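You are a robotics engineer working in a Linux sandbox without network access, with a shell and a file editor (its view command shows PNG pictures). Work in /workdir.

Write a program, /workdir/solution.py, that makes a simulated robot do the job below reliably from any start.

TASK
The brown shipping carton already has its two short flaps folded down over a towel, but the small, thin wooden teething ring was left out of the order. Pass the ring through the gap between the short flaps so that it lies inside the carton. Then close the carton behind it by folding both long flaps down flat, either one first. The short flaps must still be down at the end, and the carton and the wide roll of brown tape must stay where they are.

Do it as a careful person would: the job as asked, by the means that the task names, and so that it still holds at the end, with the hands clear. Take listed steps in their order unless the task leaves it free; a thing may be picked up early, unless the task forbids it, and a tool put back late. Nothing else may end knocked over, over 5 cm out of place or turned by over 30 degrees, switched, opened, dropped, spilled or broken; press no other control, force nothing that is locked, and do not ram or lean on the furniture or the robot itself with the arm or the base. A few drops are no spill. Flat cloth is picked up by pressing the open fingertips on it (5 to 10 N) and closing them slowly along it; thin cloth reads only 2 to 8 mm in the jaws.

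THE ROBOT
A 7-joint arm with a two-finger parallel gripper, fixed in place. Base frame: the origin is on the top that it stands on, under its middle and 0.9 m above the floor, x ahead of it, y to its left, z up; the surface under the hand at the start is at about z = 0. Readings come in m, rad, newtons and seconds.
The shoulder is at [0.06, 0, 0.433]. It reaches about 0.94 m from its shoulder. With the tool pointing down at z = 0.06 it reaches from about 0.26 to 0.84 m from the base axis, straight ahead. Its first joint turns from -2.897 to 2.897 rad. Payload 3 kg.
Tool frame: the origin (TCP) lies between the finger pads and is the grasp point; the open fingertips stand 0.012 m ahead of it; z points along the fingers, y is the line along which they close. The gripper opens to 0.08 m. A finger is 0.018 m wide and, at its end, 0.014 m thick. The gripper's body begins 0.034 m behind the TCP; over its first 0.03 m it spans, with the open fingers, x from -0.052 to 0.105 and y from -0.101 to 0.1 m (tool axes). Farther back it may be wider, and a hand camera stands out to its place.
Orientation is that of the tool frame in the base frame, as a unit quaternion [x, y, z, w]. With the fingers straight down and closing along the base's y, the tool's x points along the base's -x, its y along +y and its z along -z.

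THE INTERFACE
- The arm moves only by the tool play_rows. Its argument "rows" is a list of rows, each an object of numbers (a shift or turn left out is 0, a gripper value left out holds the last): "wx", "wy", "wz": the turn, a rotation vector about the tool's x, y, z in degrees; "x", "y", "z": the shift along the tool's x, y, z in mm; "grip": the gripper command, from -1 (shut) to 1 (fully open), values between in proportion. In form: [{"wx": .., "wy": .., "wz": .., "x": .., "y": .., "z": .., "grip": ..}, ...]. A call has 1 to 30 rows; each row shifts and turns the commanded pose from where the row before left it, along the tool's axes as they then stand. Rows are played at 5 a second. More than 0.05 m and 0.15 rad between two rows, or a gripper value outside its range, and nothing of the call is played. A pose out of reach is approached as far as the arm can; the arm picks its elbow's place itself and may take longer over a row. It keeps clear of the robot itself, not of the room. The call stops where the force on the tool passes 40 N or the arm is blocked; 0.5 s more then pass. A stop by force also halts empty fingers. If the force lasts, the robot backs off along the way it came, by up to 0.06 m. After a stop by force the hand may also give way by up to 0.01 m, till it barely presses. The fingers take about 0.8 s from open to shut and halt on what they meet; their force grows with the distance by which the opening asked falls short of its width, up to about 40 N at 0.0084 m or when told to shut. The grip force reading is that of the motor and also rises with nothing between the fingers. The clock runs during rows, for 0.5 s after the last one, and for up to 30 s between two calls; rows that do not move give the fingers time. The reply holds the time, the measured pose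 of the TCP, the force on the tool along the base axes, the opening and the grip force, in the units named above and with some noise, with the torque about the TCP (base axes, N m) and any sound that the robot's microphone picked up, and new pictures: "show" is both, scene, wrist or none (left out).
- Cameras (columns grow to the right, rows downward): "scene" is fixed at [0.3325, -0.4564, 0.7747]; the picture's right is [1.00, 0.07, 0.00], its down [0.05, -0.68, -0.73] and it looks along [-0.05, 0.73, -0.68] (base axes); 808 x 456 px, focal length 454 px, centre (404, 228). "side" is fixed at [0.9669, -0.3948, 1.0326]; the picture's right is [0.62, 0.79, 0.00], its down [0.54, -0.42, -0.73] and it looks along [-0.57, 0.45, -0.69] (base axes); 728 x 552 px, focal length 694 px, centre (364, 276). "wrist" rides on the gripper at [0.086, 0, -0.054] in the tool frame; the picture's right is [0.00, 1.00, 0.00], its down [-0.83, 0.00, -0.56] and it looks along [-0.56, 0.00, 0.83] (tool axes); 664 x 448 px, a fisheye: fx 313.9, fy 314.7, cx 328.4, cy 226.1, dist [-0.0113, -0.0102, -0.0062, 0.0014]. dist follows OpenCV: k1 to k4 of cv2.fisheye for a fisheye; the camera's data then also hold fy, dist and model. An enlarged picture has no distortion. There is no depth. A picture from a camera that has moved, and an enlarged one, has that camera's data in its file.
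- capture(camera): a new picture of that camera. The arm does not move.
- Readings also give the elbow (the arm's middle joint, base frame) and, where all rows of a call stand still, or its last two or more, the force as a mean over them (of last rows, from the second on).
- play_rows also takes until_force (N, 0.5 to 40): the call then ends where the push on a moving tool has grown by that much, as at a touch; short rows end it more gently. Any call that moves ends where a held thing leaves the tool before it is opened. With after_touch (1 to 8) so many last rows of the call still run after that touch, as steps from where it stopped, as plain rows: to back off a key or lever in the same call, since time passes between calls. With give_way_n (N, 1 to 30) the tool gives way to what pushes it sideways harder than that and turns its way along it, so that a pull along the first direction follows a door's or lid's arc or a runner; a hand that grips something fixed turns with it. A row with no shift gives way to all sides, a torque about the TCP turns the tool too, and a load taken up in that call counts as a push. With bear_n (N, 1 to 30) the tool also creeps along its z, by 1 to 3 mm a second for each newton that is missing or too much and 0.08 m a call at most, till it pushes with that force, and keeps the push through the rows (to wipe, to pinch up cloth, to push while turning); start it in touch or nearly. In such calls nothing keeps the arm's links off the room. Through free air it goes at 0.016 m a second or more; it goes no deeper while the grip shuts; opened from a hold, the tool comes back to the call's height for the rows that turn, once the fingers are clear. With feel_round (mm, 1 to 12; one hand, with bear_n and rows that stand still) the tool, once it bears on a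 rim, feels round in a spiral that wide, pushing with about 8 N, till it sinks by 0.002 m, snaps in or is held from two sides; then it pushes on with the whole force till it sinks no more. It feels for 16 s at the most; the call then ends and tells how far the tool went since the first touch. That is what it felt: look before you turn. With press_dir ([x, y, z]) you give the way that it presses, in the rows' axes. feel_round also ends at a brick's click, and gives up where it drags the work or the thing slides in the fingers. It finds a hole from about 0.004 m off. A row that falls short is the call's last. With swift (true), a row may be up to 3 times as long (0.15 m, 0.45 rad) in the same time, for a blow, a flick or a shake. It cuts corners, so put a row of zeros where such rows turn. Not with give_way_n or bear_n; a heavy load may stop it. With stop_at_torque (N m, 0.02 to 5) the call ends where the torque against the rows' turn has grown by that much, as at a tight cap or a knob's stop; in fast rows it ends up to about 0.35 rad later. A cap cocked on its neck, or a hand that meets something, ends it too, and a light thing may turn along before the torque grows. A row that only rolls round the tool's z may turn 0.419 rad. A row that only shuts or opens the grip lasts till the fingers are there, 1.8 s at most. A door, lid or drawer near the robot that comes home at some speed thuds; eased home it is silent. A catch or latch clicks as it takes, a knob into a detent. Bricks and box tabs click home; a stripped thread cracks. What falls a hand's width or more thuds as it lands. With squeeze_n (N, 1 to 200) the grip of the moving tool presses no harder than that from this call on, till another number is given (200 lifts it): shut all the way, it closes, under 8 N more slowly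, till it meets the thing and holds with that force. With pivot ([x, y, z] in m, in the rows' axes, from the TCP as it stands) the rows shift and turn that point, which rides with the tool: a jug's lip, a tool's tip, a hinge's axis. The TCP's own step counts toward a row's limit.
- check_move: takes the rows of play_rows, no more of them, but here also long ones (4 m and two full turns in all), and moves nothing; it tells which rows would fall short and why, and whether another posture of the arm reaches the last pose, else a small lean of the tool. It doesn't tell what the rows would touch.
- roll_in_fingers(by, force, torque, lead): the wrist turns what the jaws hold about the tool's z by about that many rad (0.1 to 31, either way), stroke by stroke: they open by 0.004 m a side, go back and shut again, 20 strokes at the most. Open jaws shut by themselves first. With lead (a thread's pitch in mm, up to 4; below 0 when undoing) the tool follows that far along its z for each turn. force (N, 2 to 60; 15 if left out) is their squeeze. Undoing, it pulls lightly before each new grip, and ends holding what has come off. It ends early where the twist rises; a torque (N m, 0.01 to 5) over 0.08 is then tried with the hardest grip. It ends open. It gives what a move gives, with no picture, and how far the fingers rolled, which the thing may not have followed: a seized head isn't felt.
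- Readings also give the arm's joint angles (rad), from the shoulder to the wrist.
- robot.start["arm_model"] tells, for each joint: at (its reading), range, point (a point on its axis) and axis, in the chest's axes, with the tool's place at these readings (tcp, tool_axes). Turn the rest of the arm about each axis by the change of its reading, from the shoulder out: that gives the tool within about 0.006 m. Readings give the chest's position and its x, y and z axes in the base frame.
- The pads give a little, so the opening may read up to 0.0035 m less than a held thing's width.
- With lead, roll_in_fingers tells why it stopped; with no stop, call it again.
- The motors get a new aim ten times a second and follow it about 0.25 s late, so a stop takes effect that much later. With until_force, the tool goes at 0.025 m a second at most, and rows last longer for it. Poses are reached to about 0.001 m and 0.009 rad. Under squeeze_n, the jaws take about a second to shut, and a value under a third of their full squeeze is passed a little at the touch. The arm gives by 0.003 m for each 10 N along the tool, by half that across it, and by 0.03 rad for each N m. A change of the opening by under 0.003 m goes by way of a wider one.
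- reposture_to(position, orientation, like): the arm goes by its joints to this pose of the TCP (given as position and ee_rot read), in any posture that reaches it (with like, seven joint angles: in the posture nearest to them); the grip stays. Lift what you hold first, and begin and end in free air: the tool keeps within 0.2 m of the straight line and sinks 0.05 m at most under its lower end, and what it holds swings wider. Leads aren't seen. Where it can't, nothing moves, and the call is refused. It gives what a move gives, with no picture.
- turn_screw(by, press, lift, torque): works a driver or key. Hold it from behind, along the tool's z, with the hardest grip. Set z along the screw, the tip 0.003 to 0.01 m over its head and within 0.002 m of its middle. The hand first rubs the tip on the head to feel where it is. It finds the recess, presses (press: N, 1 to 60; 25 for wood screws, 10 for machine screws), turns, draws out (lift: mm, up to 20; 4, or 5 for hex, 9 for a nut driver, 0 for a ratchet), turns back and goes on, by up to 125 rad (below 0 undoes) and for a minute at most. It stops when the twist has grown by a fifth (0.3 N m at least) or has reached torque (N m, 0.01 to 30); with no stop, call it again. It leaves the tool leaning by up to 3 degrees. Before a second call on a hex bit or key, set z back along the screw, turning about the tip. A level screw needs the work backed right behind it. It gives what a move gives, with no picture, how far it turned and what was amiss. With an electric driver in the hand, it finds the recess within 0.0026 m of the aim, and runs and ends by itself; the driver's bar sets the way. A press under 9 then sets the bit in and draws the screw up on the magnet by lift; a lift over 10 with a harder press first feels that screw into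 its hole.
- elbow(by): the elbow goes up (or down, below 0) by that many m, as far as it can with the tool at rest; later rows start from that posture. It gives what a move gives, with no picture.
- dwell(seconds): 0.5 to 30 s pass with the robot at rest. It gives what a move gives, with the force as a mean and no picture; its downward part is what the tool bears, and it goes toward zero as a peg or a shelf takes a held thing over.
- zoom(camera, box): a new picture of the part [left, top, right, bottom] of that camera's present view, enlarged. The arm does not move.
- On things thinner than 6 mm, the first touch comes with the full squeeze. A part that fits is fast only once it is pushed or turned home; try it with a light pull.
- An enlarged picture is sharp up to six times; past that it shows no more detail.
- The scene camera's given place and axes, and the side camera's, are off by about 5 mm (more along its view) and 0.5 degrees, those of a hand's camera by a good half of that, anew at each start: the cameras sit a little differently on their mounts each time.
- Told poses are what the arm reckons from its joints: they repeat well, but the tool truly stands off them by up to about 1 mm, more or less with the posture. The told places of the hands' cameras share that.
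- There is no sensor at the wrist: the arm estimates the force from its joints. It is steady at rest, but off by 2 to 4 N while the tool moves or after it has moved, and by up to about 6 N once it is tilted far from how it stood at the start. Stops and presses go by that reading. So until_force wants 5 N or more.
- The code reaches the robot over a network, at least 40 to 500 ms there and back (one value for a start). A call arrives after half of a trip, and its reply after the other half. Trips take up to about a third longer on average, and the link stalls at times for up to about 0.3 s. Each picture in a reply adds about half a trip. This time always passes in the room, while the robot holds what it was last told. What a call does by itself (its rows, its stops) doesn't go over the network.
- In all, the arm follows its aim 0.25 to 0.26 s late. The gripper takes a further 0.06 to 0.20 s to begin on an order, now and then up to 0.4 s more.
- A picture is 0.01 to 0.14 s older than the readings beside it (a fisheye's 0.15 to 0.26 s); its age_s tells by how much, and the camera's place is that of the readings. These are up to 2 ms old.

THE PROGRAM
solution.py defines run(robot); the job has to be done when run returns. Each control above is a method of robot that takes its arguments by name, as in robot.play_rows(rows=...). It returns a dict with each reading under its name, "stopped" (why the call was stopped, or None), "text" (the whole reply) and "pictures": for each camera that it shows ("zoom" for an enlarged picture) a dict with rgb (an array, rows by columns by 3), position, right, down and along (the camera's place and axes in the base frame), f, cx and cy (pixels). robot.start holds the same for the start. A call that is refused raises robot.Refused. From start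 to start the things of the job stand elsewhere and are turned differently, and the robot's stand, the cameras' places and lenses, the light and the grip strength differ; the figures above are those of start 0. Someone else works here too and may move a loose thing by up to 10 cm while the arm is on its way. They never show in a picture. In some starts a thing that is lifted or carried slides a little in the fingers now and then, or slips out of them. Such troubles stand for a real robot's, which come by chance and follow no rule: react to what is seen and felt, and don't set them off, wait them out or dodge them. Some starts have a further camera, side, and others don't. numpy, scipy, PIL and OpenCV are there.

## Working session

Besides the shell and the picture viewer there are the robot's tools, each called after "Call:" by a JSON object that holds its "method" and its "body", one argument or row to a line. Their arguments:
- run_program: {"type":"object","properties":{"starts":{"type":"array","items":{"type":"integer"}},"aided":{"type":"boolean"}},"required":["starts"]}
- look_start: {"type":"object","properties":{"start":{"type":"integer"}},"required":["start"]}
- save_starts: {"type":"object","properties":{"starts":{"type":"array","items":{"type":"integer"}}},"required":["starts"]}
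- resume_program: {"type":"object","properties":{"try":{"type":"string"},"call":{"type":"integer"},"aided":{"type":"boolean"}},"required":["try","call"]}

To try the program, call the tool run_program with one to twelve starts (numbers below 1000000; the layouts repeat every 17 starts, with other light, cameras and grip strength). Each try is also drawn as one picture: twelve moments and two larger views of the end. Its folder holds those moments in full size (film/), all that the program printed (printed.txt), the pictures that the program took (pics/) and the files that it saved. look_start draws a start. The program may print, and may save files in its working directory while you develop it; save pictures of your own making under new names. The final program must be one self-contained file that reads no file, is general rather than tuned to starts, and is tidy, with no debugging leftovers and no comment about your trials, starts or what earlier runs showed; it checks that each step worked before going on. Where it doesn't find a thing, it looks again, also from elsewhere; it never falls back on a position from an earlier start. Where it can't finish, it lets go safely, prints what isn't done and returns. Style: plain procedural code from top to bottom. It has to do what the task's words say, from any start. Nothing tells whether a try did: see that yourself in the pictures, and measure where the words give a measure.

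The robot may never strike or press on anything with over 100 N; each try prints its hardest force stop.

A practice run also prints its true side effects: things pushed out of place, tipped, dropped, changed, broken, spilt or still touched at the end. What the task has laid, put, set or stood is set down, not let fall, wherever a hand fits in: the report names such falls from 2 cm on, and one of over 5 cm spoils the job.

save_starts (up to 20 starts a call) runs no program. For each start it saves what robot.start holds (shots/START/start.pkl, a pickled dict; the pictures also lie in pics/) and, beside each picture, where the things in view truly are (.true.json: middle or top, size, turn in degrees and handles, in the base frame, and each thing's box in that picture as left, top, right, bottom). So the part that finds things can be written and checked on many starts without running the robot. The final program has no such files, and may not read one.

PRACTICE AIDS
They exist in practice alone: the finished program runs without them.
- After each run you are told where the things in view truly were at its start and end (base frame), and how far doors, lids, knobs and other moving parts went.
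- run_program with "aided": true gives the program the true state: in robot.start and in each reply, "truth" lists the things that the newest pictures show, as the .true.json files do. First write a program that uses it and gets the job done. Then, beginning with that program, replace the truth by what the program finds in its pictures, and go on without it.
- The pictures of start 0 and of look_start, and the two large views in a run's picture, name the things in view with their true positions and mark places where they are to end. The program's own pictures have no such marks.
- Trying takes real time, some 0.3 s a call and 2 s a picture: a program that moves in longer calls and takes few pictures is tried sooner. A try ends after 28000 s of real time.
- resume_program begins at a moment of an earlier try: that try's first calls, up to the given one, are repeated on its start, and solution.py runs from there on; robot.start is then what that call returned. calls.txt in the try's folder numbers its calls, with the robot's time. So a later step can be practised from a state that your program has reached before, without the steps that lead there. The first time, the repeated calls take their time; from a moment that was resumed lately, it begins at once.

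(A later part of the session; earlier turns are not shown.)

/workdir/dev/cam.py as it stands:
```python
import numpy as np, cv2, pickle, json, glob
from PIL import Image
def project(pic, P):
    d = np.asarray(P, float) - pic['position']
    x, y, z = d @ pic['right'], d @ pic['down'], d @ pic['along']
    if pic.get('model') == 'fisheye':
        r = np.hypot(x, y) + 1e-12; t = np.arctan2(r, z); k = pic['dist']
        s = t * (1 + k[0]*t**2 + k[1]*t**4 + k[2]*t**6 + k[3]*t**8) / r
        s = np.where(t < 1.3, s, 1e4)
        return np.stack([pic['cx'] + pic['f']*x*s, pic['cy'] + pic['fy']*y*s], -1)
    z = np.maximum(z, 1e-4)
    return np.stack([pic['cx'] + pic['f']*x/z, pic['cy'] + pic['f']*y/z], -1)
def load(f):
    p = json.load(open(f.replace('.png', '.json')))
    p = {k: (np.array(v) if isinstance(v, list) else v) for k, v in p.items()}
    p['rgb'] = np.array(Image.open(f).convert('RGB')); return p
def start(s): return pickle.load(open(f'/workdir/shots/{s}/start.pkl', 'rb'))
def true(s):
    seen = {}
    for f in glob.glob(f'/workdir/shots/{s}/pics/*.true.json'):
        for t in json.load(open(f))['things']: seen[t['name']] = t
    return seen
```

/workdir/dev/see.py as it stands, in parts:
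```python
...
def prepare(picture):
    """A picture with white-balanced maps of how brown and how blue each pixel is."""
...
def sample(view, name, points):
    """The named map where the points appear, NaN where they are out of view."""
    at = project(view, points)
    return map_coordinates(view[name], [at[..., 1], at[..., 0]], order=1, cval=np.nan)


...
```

View /tmp/a.png

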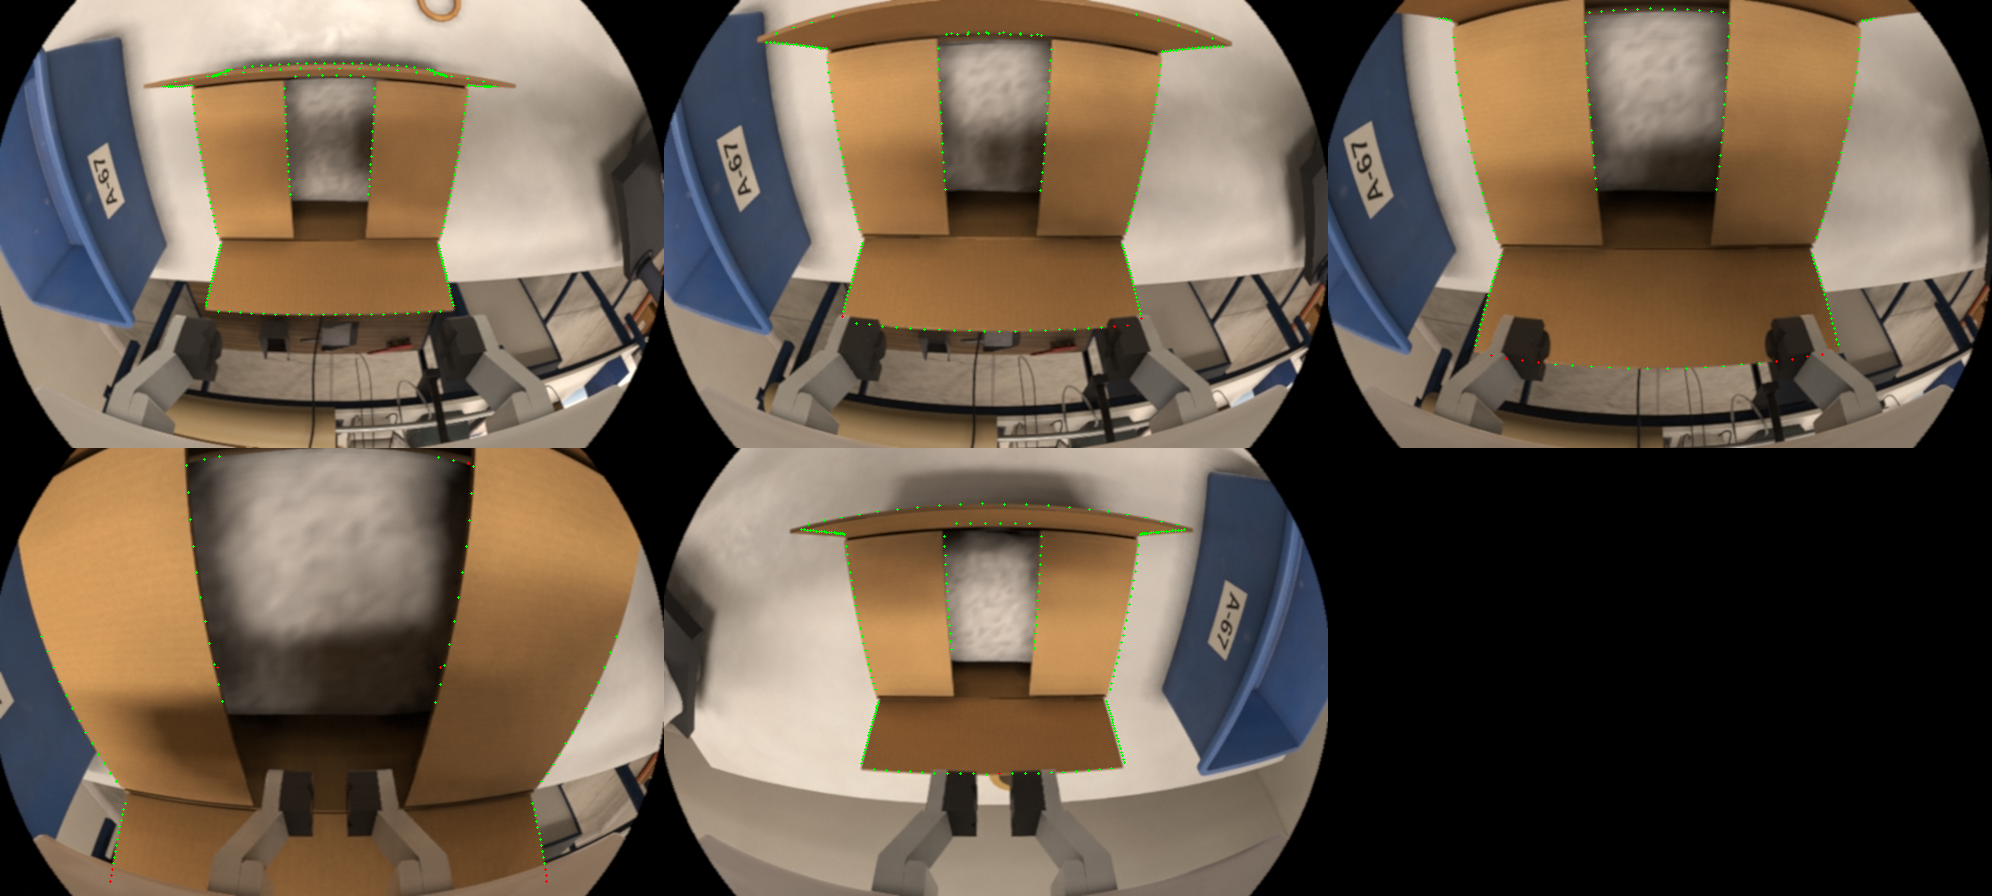

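```bash
cd /workdir/dev; cat > t4.py <<'EOF'
from see import *
import cam, pickle
E = pickle.load(open('E.pkl', 'rb')); E[:, 1] -= 0.0199; E[:, 2] += 0.0292
def adj(v, e):
    B = np.array([v['right'], v['down'], v['along']]); B2 = Rotation.from_rotvec(e[3:]).as_matrix() @ B
    return dict(v, position=v['position'] + e[:3] @ B, right=B2[0], down=B2[1], along=B2[2])
ims = []
for i, s in enumerate((9, 10, 11, 12, 13, 15)):
    L = dict(pickle.load(open(f'../runs/005_start{s}/log.pkl', 'rb')))
    r = L['survey']; v = adj(prepare(r['pictures']['wrist']), E[i])
    p = np.array(r['position']); R = Rotation.from_quat(r['ee_rot']).as_matrix()
    ys = np.arange(-0.075, 0.075, 0.00025); zs = np.arange(0.02, -0.04, -0.00025)
    Yy, Zz = np.meshgrid(ys, zs)
    im = np.nan_to_num(sample(v, 'light', np.stack([Yy*0 + 0.009, Yy, Zz], -1) @ R.T + p))
    im = np.dstack([np.clip(im, 0, 255).astype(np.uint8)]*3)
    im[::40, ::2] = (0, 255, 0); im[::2, 20::40] = (0, 255, 0); im[80, ::2] = (255, 0, 0); im[::2, 300] = (255, 0, 0)
    ims.append(im)
cam.Image.fromarray(np.vstack([np.hstack(ims[:2]), np.hstack(ims[2:4]), np.hstack(ims[4:])])).resize((1800, 1080)).save('/tmp/a.png')
EOF
python3 t4.py
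```

```text
(no output)
```

View /tmp/a.png

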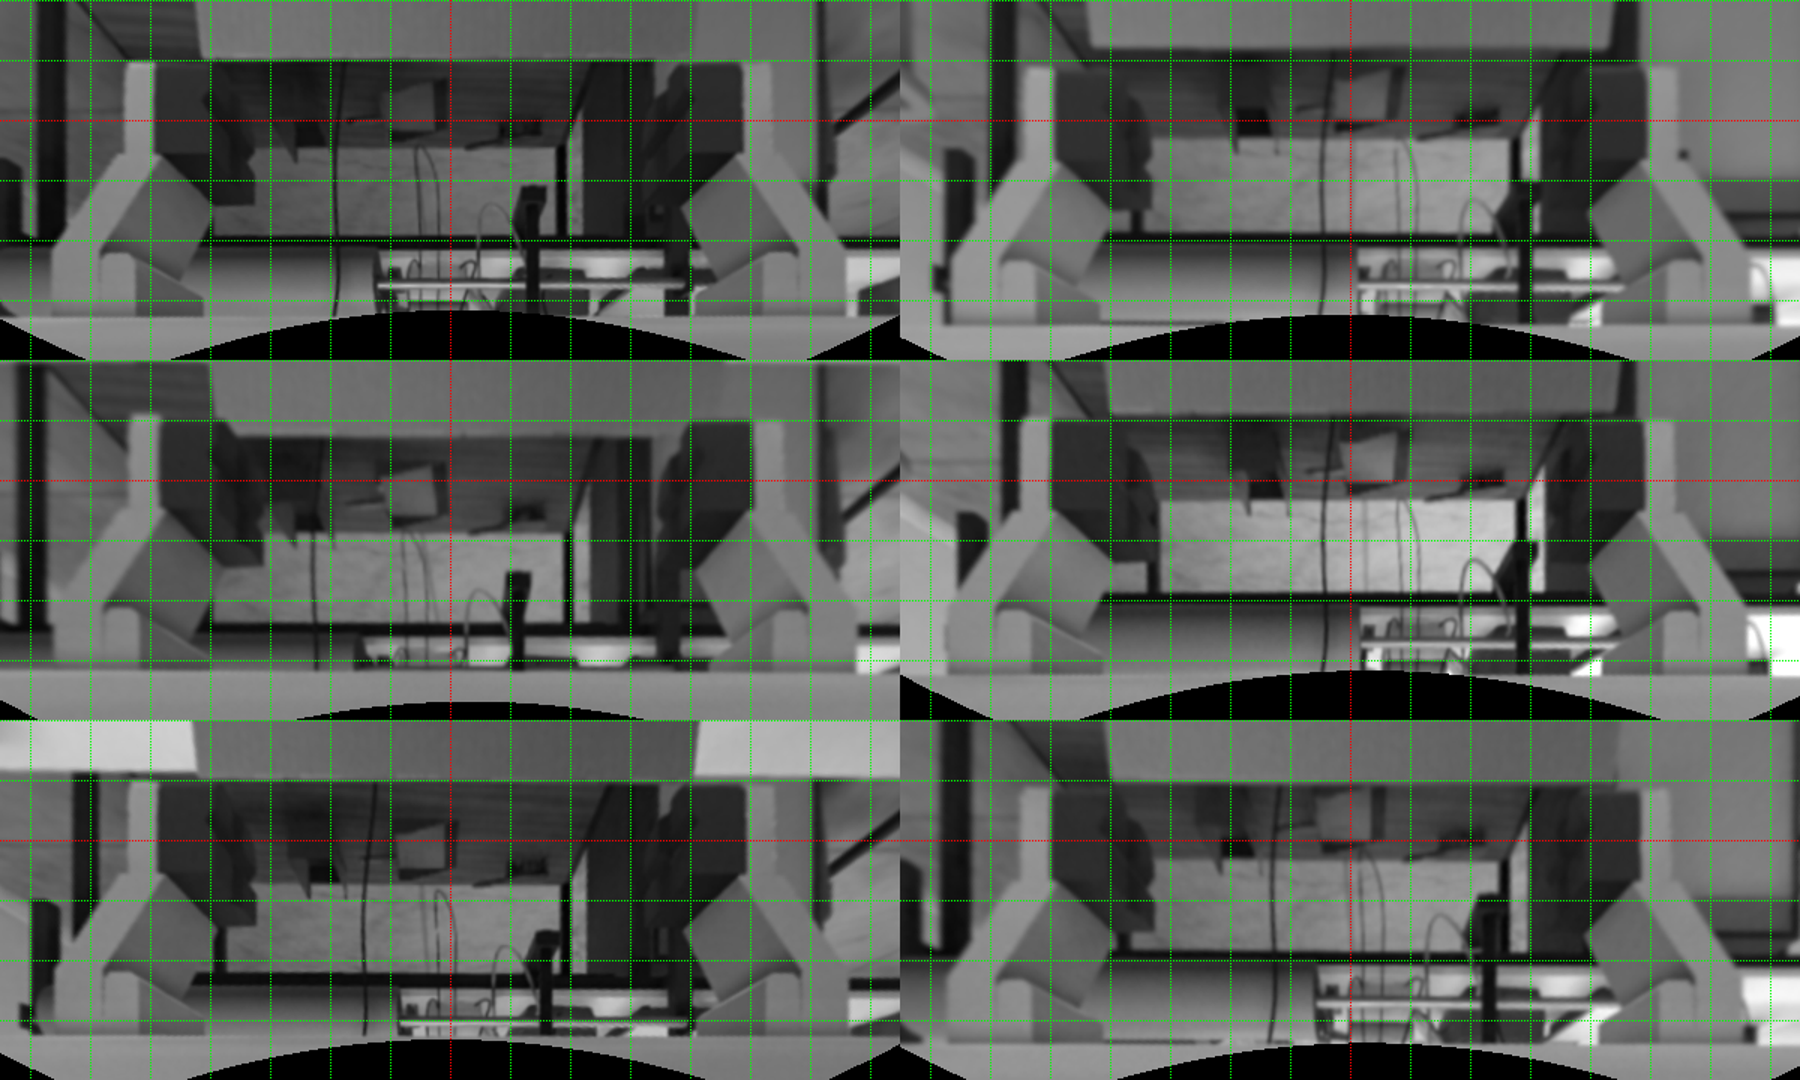

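```bash
cd /workdir; ls; ls dev; cat dev/p0_head.py; cat dev/p1_see.py
```

```text
dev
pics
runs
shots
solution.py
start0
E.pkl
aided.py
base.py
cam.py
feat.py
kin.py
mont.py
ortho.py
p0_head.py
p1_see.py
see.py
t1.py
t2.py
t3.py
t4.py
"""Put the teething ring into the carton, then fold both long flaps down.

Lengths are in metres and angles in radians, in the robot's base frame.
A carton is the array [x, y, yaw, left flap angle, right flap angle]; its own
axes are u along its length, v to the left of that, and z. A flap is shut at 0.
"""
import cv2
import numpy as np
from scipy.ndimage import gaussian_filter1d, map_coordinates
from scipy.spatial.transform import Rotation

UP = np.array([0.0, 0.0, 1.0])

# The things of the job.
HALF_LENGTH, HALF_WIDTH, HEIGHT, CARD = 0.135, 0.095, 0.113, 0.003
HALF_GAP, TOWEL_TOP = 0.043, 0.060
HINGE_V, HINGE_Z, FLAP_LENGTH, FLAP_HALF_WIDTH = 0.0935, 0.115, 0.091, 0.134
RING_RADIUS, RING_TUBE = 0.025, 0.005


# ---------------------------------------------------------------- pictures

def prepare(picture):
    """A picture with white-balanced maps of how brown and how blue each pixel is."""
    rgb = cv2.GaussianBlur(picture["rgb"].astype(np.float32), (0, 0), 0.7)
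    pixels = rgb[::4, ::4].reshape(-1, 3)
    low, high = pixels.min(1), pixels.max(1)
    grey = pixels[(low > 0.68 * high) & (high < 250) & (low > 40)]
    if len(grey) > 50:
        rgb *= 200 / np.median(grey[grey.sum(1) >= np.median(grey.sum(1))], 0)
    warm = rgb[..., 0] - rgb[..., 2]
    return dict(picture, warm=warm, light=rgb.mean(2),
                tint=warm / (rgb[..., 0] + rgb[..., 2] + 30))


def project(view, points):
    """Pixels of points; those behind the camera or outside the lens land far off."""
    d = points - view["position"]
    x, y, z = d @ view["right"], d @ view["down"], d @ view["along"]
    r = np.hypot(x, y) + 1e-9
    angle = np.arctan2(r, z)
    if view.get("model") == "fisheye":
        bent = angle * np.polyval([*view["dist"][::-1], 1], angle ** 2)
    else:
        bent = np.tan(np.minimum(angle, 1.2))
    scale = np.where(angle < 1.0, bent, 1e3) / r
    return np.stack([view["cx"] + view["f"] * x * scale,
                     view["cy"] + view.get("fy", view["f"]) * y * scale], -1)


def sample(view, name, points):
    """The named map where the points appear, NaN where they are out of view."""
    at = project(view, points)
    return map_coordinates(view[name], [at[..., 1], at[..., 0]], order=1, cval=np.nan)


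def brown(view, points):
    """1 where a point appears card- or wood-coloured, 0 where not, NaN if unseen."""
    return np.clip((sample(view, "tint", points) - 0.12) / 0.14, 0, 1)


def level_grid(centre, reach, step, height):
    ticks = np.arange(-reach, reach + step / 2, step)
    x, y = np.meshgrid(centre[0] + ticks, centre[1] + ticks)
    return np.stack([x, y, np.full_like(x, height)], -1)


def unit(vectors):
    return vectors / np.linalg.norm(vectors, axis=-1, keepdims=True)


# -------------------------------------------------------------- the carton

def carton_axes(carton):
    c, s = np.cos(carton[2]), np.sin(carton[2])
    return np.array([[c, s, 0], [-s, c, 0], [0, 0, 1]])


def on_carton(carton, point):
    """From the carton's own axes to the base frame."""
    return np.asarray(point) @ carton_axes(carton) + [carton[0], carton[1], 0]


def in_carton(carton, point):
    """From the base frame to the carton's own axes."""
    return (np.asarray(point) - [carton[0], carton[1], 0]) @ carton_axes(carton).T


def carton_boxes(carton):
    """Walls, flaps and (last) the towel, each as (middle, axes as rows, half sizes)."""
    half, level, parts = CARD / 2, np.eye(3), []
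    for side, angle in zip((1, -1), carton[3:]):
        along = np.array([0, -side * np.cos(angle), np.sin(angle)])
        parts += [
            ([0, side * (HALF_WIDTH - half), HEIGHT / 2], level, [HALF_LENGTH, half, HEIGHT / 2]),
            ([side * (HALF_LENGTH - half), 0, HEIGHT / 2], level, [half, HALF_WIDTH, HEIGHT / 2]),
            ([side * (HALF_LENGTH + HALF_GAP) / 2, 0, HEIGHT - half], level,
             [(HALF_LENGTH - HALF_GAP) / 2, HALF_WIDTH, half]),
            ([0, side * HINGE_V, HINGE_Z] + along * FLAP_LENGTH / 2,
             np.array([level[0], along, np.cross(level[0], along)]),
             [FLAP_HALF_WIDTH, FLAP_LENGTH / 2, half])]
    parts.append(([0, 0, TOWEL_TOP / 2], level, [0.119, 0.088, TOWEL_TOP / 2]))
    return [(on_carton(carton, middle), axes @ carton_axes(carton), np.array(size))
            for middle, axes, size in parts]


def ray_depths(eye, points, boxes):
    """Where the rays from the eye (0) through the points (1) enter each box."""
    depths = []
    for middle, axes, size in boxes:
        start, way = axes @ (eye - middle), (points - eye) @ axes.T + 1e-12
        a, b = (-size - start) / way, (size - start) / way
        enter, leave = np.minimum(a, b).max(-1), np.maximum(a, b).min(-1)
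        depths.append(np.where((enter < leave) & (leave > 0), enter, np.inf))
    return np.array(depths)


def shows_card(view, carton, points):
    """Whether the camera should see card in the direction of each point."""
    depths = ray_depths(view["position"], points, carton_boxes(carton))
    return depths[:-1].min(0) < depths[-1]


def carton_edges(carton):
    """Points along the edges that can border on something other than card, and their directions."""
    lines = []
    for a, angle in zip((1, -1), carton[3:]):
        u, v = a * HALF_LENGTH, a * HALF_WIDTH
        hinge = np.array([0, a * HINGE_V, HINGE_Z])
        rim = hinge + FLAP_LENGTH * np.array([0, -a * np.cos(angle), np.sin(angle)])
        wide = np.array([FLAP_HALF_WIDTH, 0, 0])
        lines += [([a * HALF_GAP, -v, HEIGHT], [a * HALF_GAP, v, HEIGHT]),
                  ([u, -v, HEIGHT], [u, v, HEIGHT]), ([u, -v, 0], [u, v, 0]), ([-u, v, 0], [u, v, 0]),
                  ([u, v, 0], [u, v, HEIGHT]), ([u, -v, 0], [u, -v, HEIGHT]),
                  ([-u, v, HEIGHT], [u, v, HEIGHT]), (rim - wide, rim + wide),
                  (hinge - wide, rim - wide), (hinge + wide, rim + wide)]
    lines = on_carton(carton, np.array(lines, float))
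    spans = lines[:, 1] - lines[:, 0]
    shares = np.linspace(0.06, 0.94, 20)
    points = lines[:, :1] + shares[:, None] * spans[:, None]
    return points.reshape(-1, 3), np.repeat(spans, len(shares), 0)


def search_carton(views):
    """Rough places of an open carton, the likeliest first."""
    step, reach = 0.01, 1.1
    planes = []
    for height in (0.02, HEIGHT, 0.19):
        grid = level_grid((0, 0), reach, step, height)
        planes.append(sum(np.nan_to_num(2 * brown(view, grid) - 1) for view in views))
    patch = level_grid((0, 0), 0.22, step, 0)
    yaws = np.radians(np.arange(0, 180, 5))
    scores = []
    for yaw in yaws:
        u, v, _ = np.abs(np.moveaxis(in_carton([0, 0, yaw], patch), -1, 0))
        outside = np.maximum(u - HALF_LENGTH, v - HALF_WIDTH)
        beyond_ends = (u > HALF_LENGTH + 0.01) & (u < HALF_LENGTH + 0.06) & (v < HALF_WIDTH + 0.02)
        shapes = [((outside < 0) & (outside > -0.03), (outside > 0.01) & (outside < 0.05)),
                  ((outside < 0) & (u > HALF_GAP), beyond_ends),
                  ((u < HALF_LENGTH) & (np.abs(v - 0.108) < 0.008), beyond_ends & (v > 0.08))]
        scores.append(sum(
            cv2.filter2D(plane, -1, card / card.sum() - 0.7 * free / free.sum())
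            for plane, (card, free) in zip(planes, shapes)))
    scores = np.array(scores)
    radius = np.hypot(grid[..., 0], grid[..., 1])
    scores[:, (radius < 0.25) | (radius > 0.92)] = -np.inf
    found = []
    for _ in range(3):
        k, row, column = np.unravel_index(scores.argmax(), scores.shape)
        found.append(np.array([*grid[row, column, :2], yaws[k], 1.75, 1.75]))
        scores[:, np.linalg.norm(grid - grid[row, column], axis=-1) < 0.2] = -np.inf
    return found


def match_edges(view, carton, reach):
    """Look across each outline point for the step from card to no card.

    Returns which edge points are on an outline, their outward directions,
    how far out the step lies, and whether it is a clear one.
    """
    points, spans = carton_edges(carton)
    out = unit(np.cross(spans, points - view["position"]))
    plus, minus = (shows_card(view, carton, points + d * out) for d in (0.004, -0.004))
    out[plus] *= -1
    offsets = np.arange(-reach - 0.002, reach + 0.00201, 0.0005)
    profile = sample(view, "warm", points[:, None] + offsets[:, None] * out[:, None])
    use = (plus != minus) & np.isfinite(profile).all(1)
    drop = gaussian_filter1d(-profile[use], 1.5, axis=1, order=1)[:, 3:-3]
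    offsets = offsets[3:-3]
    peak = (drop * (1 - 0.4 * (offsets / reach) ** 2)).argmax(1)
    near = np.abs(np.arange(len(offsets)) - peak[:, None]) <= 2
    weight = np.maximum(drop, 1e-6) ** 2 * near
    return use, out[use], weight @ offsets / weight.sum(1), (drop * near).sum(1) > 12


def scan_flaps(view, carton):
    """The carton with each long flap at the angle that explains the picture best."""
    carton = carton.copy()
    points = level_grid(carton, 0.3, 0.006, HEIGHT).reshape(-1, 3)
    seen = np.nan_to_num(2 * brown(view, points) - 1)
    angles = np.radians(np.arange(0, 166, 5))
    for flap in (3, 4, 3):
        scores = []
        for angle in angles:
            carton[flap] = angle
            scores.append(seen[shows_card(view, carton, points)].sum())
        carton[flap] = angles[np.argmax(scores)]
    return carton


def fit_edges(view, carton, reaches):
    """Move the carton and its long flaps until their outlines lie on the picture's."""
    carton = carton.copy()
    damping = np.diag([0.1, 0.1, 0.02, 0.01, 0.01]) ** 2
    for reach in reaches:
        use, out, miss, clear = match_edges(view, carton, reach)
        points = carton_edges(carton)[0][use]
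        slopes = np.stack([((carton_edges(carton + d)[0][use] - points) * out).sum(1) / 1e-4
                           for d in 1e-4 * np.eye(5)], 1)
        change = np.zeros(5)
        for _ in range(8):
            weight = clear / (1 + ((miss - slopes @ change) / (reach / 4)) ** 2)
            change = np.linalg.solve(slopes.T * weight @ slopes + damping, slopes.T * weight @ miss)
        carton += change
    return carton


def fit_carton(view, guess):
    """The carton as one picture shows it, or None if the outline does not fit."""
    carton = fit_edges(view, guess, (0.025, 0.015, 0.01))
    carton = fit_edges(view, scan_flaps(view, carton), (0.012, 0.008, 0.005, 0.005))
    _, _, miss, clear = match_edges(view, carton, 0.006)
    good = clear & (np.abs(miss) < 0.003)
    return carton if good.sum() > 50 and good.mean() > 0.6 else None


# ---------------------------------------------------------------- the ring

def circle(count):
    angles = np.arange(count) * 2 * np.pi / count
    return np.stack([np.cos(angles), np.sin(angles), np.zeros(count)], 1)


def search_ring(view, centre, reach, height):
    """The most ring-like place on a level plane, and its score (1 at best)."""
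    step = 0.002
    grid = level_grid(centre, reach + 0.05, step, height)
    seen = brown(view, grid)
    radius = np.linalg.norm(level_grid((0, 0), 0.05, step, 0), axis=-1)

    def mean(zone, unseen):
        return cv2.filter2D(np.nan_to_num(seen, nan=unseen), -1, zone / zone.sum())

    score = (mean(np.abs(radius - RING_RADIUS) < 0.003, 0.0) - mean(radius < 0.012, 1.0)
             - mean((radius > 0.037) & (radius < 0.046), 0.5))
    score[np.linalg.norm(grid[..., :2] - centre[:2], axis=-1) > reach] = -1
    best = np.unravel_index(score.argmax(), score.shape)
    return grid[best], score[best]


def fit_ring(view, ring):
    """Centre the ring on the middle line of its tube, leaving out hidden stretches."""
    spokes = circle(48)
    offsets = np.linspace(-0.012, 0.012, 49)
    for _ in range(3):
        seen = brown(view, ring + spokes[:, None] * (RING_RADIUS + offsets)[:, None])
        width = seen.sum(1) * (offsets[1] - offsets[0])
        use = (width > 1.4 * RING_TUBE) & (seen[:, 0] < 0.5) & (seen[:, -1] < 0.5)
        if use.sum() < 16:
            break
        miss = seen[use] @ offsets / seen[use].sum(1)
        slopes = np.column_stack([spokes[use, :2], np.ones(use.sum())])
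        ring = ring + np.linalg.lstsq(slopes, miss, rcond=None)[0] * [1, 1, 0]
    return ring
```

```bash
cd /workdir; cat dev/kin.py; cat dev/aided.py; cat dev/cam.py; cat dev/t2.py; cat dev/t4.py; cat solution.py
```

```text
import numpy as np, pickle
from scipy.spatial.transform import Rotation as Rot
np.set_printoptions(precision=2, suppress=True, linewidth=160)
def fk(m, q):
    q = np.atleast_2d(q); n = len(q)
    R = np.tile(np.eye(3), (n, 1, 1)); t = np.tile([0, 0, 0.433], (n, 1))
    pts, axes = [], []
    for i in range(7):
        a, p = np.array(m['axis'][i]), np.array(m['point'][i]); a = a/np.linalg.norm(a)
        pts.append(R @ p + t); axes.append(R @ a)
        Q = Rot.from_rotvec(np.outer(q[:, i] - m['at'][i], a)).as_matrix()
        t = t + (R @ (p - Q @ p)[..., None])[..., 0]; R = R @ Q
    return R @ np.array(m['tcp']) + t, R @ np.array(m['tool_axes']).T, np.stack(pts, 1), np.stack(axes, 1)
def jac(m, q):
    p, R, pts, axes = fk(m, q)
    return p, R, np.concatenate([np.cross(axes, p[:, None] - pts), axes], 2).transpose(0, 2, 1)
if __name__ == '__main__':
    import sys
    from scipy.optimize import minimize
    data = []
    for s in range(1, 9):
        st = pickle.load(open(f'../shots/{s}/start.pkl', 'rb')); m = st['arm_model']
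        L = pickle.load(open(f'../runs/004_start{s}/log.pkl', 'rb'))
        prev = ('start', st)
        for tag, r in L[:9]:
            if not r['stopped'] and not prev[1]['stopped'] and tag in ('survey', 'above', 'hover', 'low', 'lift', 'over gap'): data.append((s, tag, prev[1], r))
            prev = (tag, r)
    m = st['arm_model']
    q0 = np.array([d[2]['joint angles'] for d in data]); q1 = np.array([d[3]['joint angles'] for d in data])
    p0, R0, _, _ = fk(m, q0); p1, R1, P1, A1 = fk(m, q1)
    print('fk err', np.abs(p1 - np.array([d[3]['position'] for d in data])).max())
    w = Rot.from_matrix(R1 @ R0.transpose(0, 2, 1)).as_rotvec()
    steps = np.maximum(np.linalg.norm(p1 - p0, axis=1)/0.04, np.linalg.norm(w, axis=1)/0.13)
    def sim(W, k, rest, N=30):
        q = q0.copy()
        for i in range(N + 2):
            f = min(1, (i + 1)/N)
            pt = p0 + (p1 - p0)*f; Rt = Rot.from_rotvec(w*f).as_matrix() @ R0
            p, R, J = jac(m, q)
            e = np.concatenate([pt - p, Rot.from_matrix(Rt @ R.transpose(0, 2, 1)).as_rotvec()], 1)
            Jw = J*W
            Ji = W[:, None]*(Jw.transpose(0, 2, 1) @ np.linalg.inv(Jw @ Jw.transpose(0, 2, 1) + 1e-5*np.eye(6)))
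            z = (k*(rest - q))*(steps/N)[:, None]
            q = q + (Ji @ (e[..., None] - J @ z[..., None]))[..., 0] + z
        return q
    def rep(q):
        _, _, P, A = fk(m, q)
        ang = np.degrees(np.arccos(np.clip((A[:, 5]*A1[:, 5]).sum(1), -1, 1)))
        for d, a, b, c, e in zip(data, q0, q1, q, ang):
            if e > 4: print(d[0], d[1], a, b, c, round(e))
        print('n', len(data), 'rms', np.sqrt(((q - q1)**2).mean()), 'wrist deg rms', np.sqrt((ang**2).mean()))
    rep(sim(np.ones(7), 0, np.zeros(7)))
    from scipy.optimize import least_squares
    x0 = np.concatenate([np.zeros(7), np.full(7, 0.01), [0, 0, 0, 2, 0, 0.8, -0.8]])
    f = lambda x: np.concatenate([(sim(np.exp(x[:7]), x[7:14], x[14:]) - q1).ravel(), 0.03*(x - x0)])
    r = least_squares(f, x0, loss='soft_l1', f_scale=0.03, max_nfev=30)
    print(np.exp(r.x[:7]), r.x[7:14]*10, r.x[14:]); rep(sim(np.exp(r.x[:7]), r.x[7:14], r.x[14:]))
import numpy as np, cv2, pickle
from scipy.spatial.transform import Rotation as Rot
np.set_printoptions(precision=4, suppress=True, linewidth=160)
S = {'T': {}, 'log': []}
Z = np.array([0, 0, 1.])
def frame(yaw):
    c, s = np.cos(yaw), np.sin(yaw)
    return np.array([[c, s, 0], [s, -c, 0], [0, 0, -1.0]])
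def wrap(a): return (a + np.pi) % (2*np.pi) - np.pi
def near_yaw(p, yaw):
    mid = np.arctan2(p[1], p[0] - 0.06) + np.radians(225)
    return mid + wrap(yaw - mid)
def pose():
    r = S['r']
    return np.array(r['position']), Rot.from_quat(r['ee_rot']).as_matrix()
def rows_for(way, step=0.04, turn=0.13):
    p, R = pose(); rows = []
    y0 = near_yaw(p, np.arctan2(R[1, 0], R[0, 0]))
    for q, y1 in way:
        q = np.array(q, float); y1 = near_yaw(q, y1)
        n = int(max(1, np.ceil(np.linalg.norm(q - p) / step), np.ceil(abs(y1 - y0) / turn)))
        d = (q - p) / n
        for i in range(n):
            Q = frame(y0 + (y1 - y0) * (i + 1) / n)
            s = R.T @ d * 1000; a = np.degrees(Rot.from_matrix(R.T @ Q).as_rotvec())
            rows.append(dict(x=s[0], y=s[1], z=s[2], wx=a[0], wy=a[1], wz=a[2])); R = Q
        p, y0 = q, y1
    return [{k: float(v) for k, v in r.items()} for r in rows]
def play(robot, rows, tag='', **kw):
    for i in range(0, len(rows), 30):
        r = S['r'] = robot.play_rows(rows=rows[i:i+30], **kw)
        if r['stopped']: break
    T = {t['name']: t for t in r.get('truth', [])} if r.get('pictures') else {}
    S['T'].update(T)
    g = T.get('wooden teething ring'); c = T.get('shipping carton')
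    print(tag, 't', r['time_s'], 'p', r['position'], 'F', r['force'], 'open', r['opening'], 'j', np.round(r['joint angles'], 2), 'stop', r['stopped'], '| ring', g and (g['centre'], g['tilt']), c and c['centre'])
    if r.get('pictures'): S['log'].append((tag, {k: v for k, v in r.items() if k != 'text'}))
    return r
def go(robot, way, tag='', step=0.04, **kw):
    return play(robot, rows_for(way, step), tag, **kw)
def grip(robot, w, n=1, **kw):
    return play(robot, [dict(grip=w / 0.04 - 1)] * n, 'grip', **kw)
def where(name):
    c = np.array(S['T'][name]['centre']); c[2] = 0; return c
def run(robot):
    try: job(robot)
    finally: pickle.dump(S['log'], open('log.pkl', 'wb'))
def job(robot):
    S['r'] = robot.start
    S['T'] = {t['name']: t for t in robot.start['truth']}
    c = where('shipping carton')
    u = np.array([1, 1, 0]) / 2**.5; v = np.array([1, -1, 0]) / 2**.5
    Y = np.radians(-45); R = frame(Y)
    go(robot, [(c + 0.35*Z + 0.04*v, Y)], 'survey', show='both')
    for attempt in range(3):
        ring = where('wooden teething ring')
        go(robot, [(ring + 0.28*Z, Y)], 'above', show='both')
        grip(robot, 0.036)
        for k in range(3):
            ring = where('wooden teething ring'); g = ring - R[:, 1] * 0.025
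            go(robot, [(g + 0.09*Z, Y)], 'hover', show='wrist')
            if np.linalg.norm(where('wooden teething ring') - ring) > 0.003: continue
            go(robot, [(g + 0.03*Z, Y)], 'low', show='wrist')
            if np.linalg.norm(where('wooden teething ring') - ring) < 0.003: break
        go(robot, [(g + 0.017*Z, Y)], 'lower', step=0.007)
        go(robot, [(g + 0.009*Z, Y)], 'touch', step=0.001, until_force=5)
        grip(robot, 0.0, show='wrist')
        r = go(robot, [(g + 0.08*Z, Y)], 'lift', step=0.02, show='wrist')
        if not r['stopped']:
            c = where('shipping carton'); t = c - 0.026*v - R[:, 1]*0.018
            r = go(robot, [(g + 0.25*Z, Y), (t + 0.25*Z, Y)], 'carry', show='wrist')
        if not r['stopped']:
            c = where('shipping carton'); t = c - 0.026*v - R[:, 1]*0.018
            r = go(robot, [(t + 0.15*Z, Y)], 'over gap', step=0.025, show='wrist')
        if r['stopped'] or r['opening'] < 0.005:
            robot.dwell(seconds=2)
            go(robot, [(pose()[0]*[1,1,0] + 0.33*Z, Y)], 'lost', show='both')
            if np.linalg.norm(where('wooden teething ring') - c) < 0.1: return
            continue
        break
    go(robot, [(t + 0.106*Z, Y)], 'in gap', step=0.004, until_force=6, show='wrist')
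    t = c - 0.026*v
    go(robot, [(t + 0.100*Z, Y), (t + 0.086*Z, Y)], 'down', step=0.004, until_force=6)
    go(robot, [(t + 0.076*Z, Y)], 'down', step=0.001, until_force=5, show='wrist')
    grip(robot, 0.024, show='wrist')
    go(robot, [(t + 0.15*Z, Y)], 'out', step=0.02, show='wrist')
    go(robot, [(t + 0.25*Z, Y), (c + 0.35*Z + 0.04*v, Y)], 'check', show='wrist')
    grip(robot, 0.0)
    def tcp(s, deg, r=0.07):
        a = np.radians(deg)
        return c + v*s*(0.0935 - r*np.cos(a) + 0.002*np.sin(a) + 0.009) + Z*(0.115 + r*np.sin(a) + 0.002*np.cos(a) + 0.012)
    for s in (1, -1):
        a = tcp(s, 122)
        go(robot, [(a*[1,1,0] + 0.26*Z, Y), (a, Y)], 'outside')
        stop = S['r']['position'][0] * 1000 % 1 * 40
        go(robot, [(tcp(s, d), Y) for d in np.linspace(122, stop + 4, 20)[1:]], 'arc')
        p, _ = pose()
        go(robot, [(p*[1,1,0] + 0.25*Z, Y), (c + 0.35*Z + 0.04*v, Y)], 'partly', show='wrist')
        go(robot, [(p*[1,1,0] + 0.25*Z, Y), (p, Y)] + [(tcp(s, d), Y) for d in np.linspace(stop + 4, 3, 5)], 'arc')
        go(robot, [(tcp(s, 3) - 0.010*Z, Y)], 'press', step=0.001, until_force=6)
        p, _ = pose()
        go(robot, [(p*[1,1,0] + 0.25*Z, Y), (c + 0.35*Z + 0.04*v, Y)], 'folded', show='wrist')
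import numpy as np, cv2, pickle, json, glob
from PIL import Image
def project(pic, P):
    d = np.asarray(P, float) - pic['position']
    x, y, z = d @ pic['right'], d @ pic['down'], d @ pic['along']
    if pic.get('model') == 'fisheye':
        r = np.hypot(x, y) + 1e-12; t = np.arctan2(r, z); k = pic['dist']
        s = t * (1 + k[0]*t**2 + k[1]*t**4 + k[2]*t**6 + k[3]*t**8) / r
        s = np.where(t < 1.3, s, 1e4)
        return np.stack([pic['cx'] + pic['f']*x*s, pic['cy'] + pic['fy']*y*s], -1)
    z = np.maximum(z, 1e-4)
    return np.stack([pic['cx'] + pic['f']*x/z, pic['cy'] + pic['f']*y/z], -1)
def load(f):
    p = json.load(open(f.replace('.png', '.json')))
    p = {k: (np.array(v) if isinstance(v, list) else v) for k, v in p.items()}
    p['rgb'] = np.array(Image.open(f).convert('RGB')); return p
def start(s): return pickle.load(open(f'/workdir/shots/{s}/start.pkl', 'rb'))
def true(s):
    seen = {}
    for f in glob.glob(f'/workdir/shots/{s}/pics/*.true.json'):
        for t in json.load(open(f))['things']: seen[t['name']] = t
    return seen
from see import *
import cam, pickle, time
np.set_printoptions(precision=1, suppress=True, linewidth=160)
for s in range(1, 9):
    L = pickle.load(open(f'../runs/004_start{s}/log.pkl', 'rb'))
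    out = ''
    for tag, r in L:
        if tag not in ('survey', 'check', 'partly', 'folded'): continue
        T = {t['name']: t for t in r['truth']}
        c = T['shipping carton']
        tr = np.array([*c['centre'][:2], np.radians(c['yaw'] + 180), np.radians(T['shipping carton front long flap']['now']), np.radians(T['shipping carton back long flap']['now'])])
        v = prepare(r['pictures']['wrist'])
        t0 = time.time()
        guess = search_carton([v])[0] if tag == 'survey' else prev
        f = fit_carton(v, guess)
        if f is None: print(s, tag, 'NONE', np.degrees(tr[3:])); prev = tr; continue
        prev = f
        _, _, miss, clear = match_edges(v, f, 0.006); good = clear & (np.abs(miss) < 0.003)
        print(s, tag, 'uv', in_carton(tr, [*f[:2], 0])[:2]*1000, 'yaw,flaps', np.degrees(f[2:] - tr[2:]), 'true', np.degrees(tr[3:]), good.sum(), round(good.mean(), 2), 'miss', round(np.median(miss[good])*1000, 1), round(time.time() - t0, 1))
from see import *
import cam, pickle
E = pickle.load(open('E.pkl', 'rb')); E[:, 1] -= 0.0199; E[:, 2] += 0.0292
def adj(v, e):
    B = np.array([v['right'], v['down'], v['along']]); B2 = Rotation.from_rotvec(e[3:]).as_matrix() @ B
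    return dict(v, position=v['position'] + e[:3] @ B, right=B2[0], down=B2[1], along=B2[2])
ims = []
for i, s in enumerate((9, 10, 11, 12, 13, 15)):
    L = dict(pickle.load(open(f'../runs/005_start{s}/log.pkl', 'rb')))
    r = L['survey']; v = adj(prepare(r['pictures']['wrist']), E[i])
    p = np.array(r['position']); R = Rotation.from_quat(r['ee_rot']).as_matrix()
    ys = np.arange(-0.075, 0.075, 0.00025); zs = np.arange(0.02, -0.04, -0.00025)
    Yy, Zz = np.meshgrid(ys, zs)
    im = np.nan_to_num(sample(v, 'light', np.stack([Yy*0 + 0.009, Yy, Zz], -1) @ R.T + p))
    im = np.dstack([np.clip(im, 0, 255).astype(np.uint8)]*3)
    im[::40, ::2] = (0, 255, 0); im[::2, 20::40] = (0, 255, 0); im[80, ::2] = (255, 0, 0); im[::2, 300] = (255, 0, 0)
    ims.append(im)
cam.Image.fromarray(np.vstack([np.hstack(ims[:2]), np.hstack(ims[2:4]), np.hstack(ims[4:])])).resize((1800, 1080)).save('/tmp/a.png')
import numpy as np, cv2, pickle
from scipy.spatial.transform import Rotation as Rot
np.set_printoptions(precision=4, suppress=True, linewidth=160)
S = {'T': {}, 'log': []}
Z = np.array([0, 0, 1.])
def frame(yaw):
    c, s = np.cos(yaw), np.sin(yaw)
    return np.array([[c, s, 0], [s, -c, 0], [0, 0, -1.0]])
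def wrap(a): return (a + np.pi) % (2*np.pi) - np.pi
def near_yaw(p, yaw):
    mid = np.arctan2(p[1], p[0] - 0.06) + np.radians(225)
    return mid + wrap(yaw - mid)
def pose():
    r = S['r']
    return np.array(r['position']), Rot.from_quat(r['ee_rot']).as_matrix()
def rows_for(way, step=0.04, turn=0.13):
    p, R = pose(); rows = []
    y0 = near_yaw(p, np.arctan2(R[1, 0], R[0, 0]))
    for q, y1 in way:
        q = np.array(q, float); y1 = near_yaw(q, y1)
        n = int(max(1, np.ceil(np.linalg.norm(q - p) / step), np.ceil(abs(y1 - y0) / turn)))
        d = (q - p) / n
        for i in range(n):
            Q = frame(y0 + (y1 - y0) * (i + 1) / n)
            s = R.T @ d * 1000; a = np.degrees(Rot.from_matrix(R.T @ Q).as_rotvec())
            rows.append(dict(x=s[0], y=s[1], z=s[2], wx=a[0], wy=a[1], wz=a[2])); R = Q
        p, y0 = q, y1
    return [{k: float(v) for k, v in r.items()} for r in rows]
def play(robot, rows, tag='', **kw):
    for i in range(0, len(rows), 30):
        r = S['r'] = robot.play_rows(rows=rows[i:i+30], **kw)
        if r['stopped']: break
    T = {t['name']: t for t in r.get('truth', [])} if r.get('pictures') else {}
    S['T'].update(T)
    g = T.get('wooden teething ring'); c = T.get('shipping carton')

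    if r.get('pictures'): S['log'].append((tag, {k: v for k, v in r.items() if k != 'text'}))
    return r
def go(robot, way, tag='', step=0.04, **kw):
    return play(robot, rows_for(way, step), tag, **kw)
def grip(robot, w, n=1, **kw):
    return play(robot, [dict(grip=w / 0.04 - 1)] * n, 'grip', **kw)
def where(name):
    c = np.array(S['T'][name]['centre']); c[2] = 0; return c
def snap(robot, tag):
    robot.dwell(seconds=0.5)
    r = robot.capture(camera='wrist')
    S['log'].append((tag, dict(r, **{k: S['r'][k] for k in ('position', 'ee_rot', 'opening', 'joint angles')})))
    return r
def run(robot):
    S['r'] = robot.start
    S['T'] = {t['name']: t for t in robot.start['truth']}
    c = where('shipping carton'); ring = where('wooden teething ring')
    u = np.array([1, 1, 0]) / 2**.5; v = np.array([1, -1, 0]) / 2**.5
    Y = np.radians(-45); R = frame(Y)
    go(robot, [(c + 0.35*Z + 0.04*v, Y)], 'moving', show='wrist'); r = snap(robot, 'survey')
    go(robot, [(c + 0.30*Z + 0.0*v, Y)]); snap(robot, 'v2')
    go(robot, [(c + 0.25*Z - 0.026*v, Y)]); snap(robot, 'v3')
    grip(robot, 0.011)
    go(robot, [(c + 0.15*Z - 0.026*v, Y)]); snap(robot, 'v4')
    go(robot, [(c + 0.33*Z - 0.026*v, Y), (c + 0.33*Z - 0.04*v, Y + np.pi*0.999 - 2*np.pi)]); snap(robot, 'opposite')
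    grip(robot, 0.036)
    go(robot, [(ring + 0.33*Z + 0.06*v, Y)]); snap(robot, 'overview')
    q = np.array(S['r']['joint angles']); like = q + np.array([-0.6, 0, 0.6, 0, 0, 0, 0])
    r0 = S['r']
    S['r'] = robot.reposture_to(position=list(r0['position']), orientation=list(r0['ee_rot']), like=[float(x) for x in like])
    S['log'].append(('reposture', dict(S['r'], like=like, before=q)))
    robot.dwell(seconds=3); S['log'].append(('dwell', robot.dwell(seconds=1)))
    go(robot, [(ring + 0.25*Z + 0.06*v, Y)]); S['log'].append(('after', S['r']))
    pickle.dump(S['log'], open('log.pkl', 'wb'))
```

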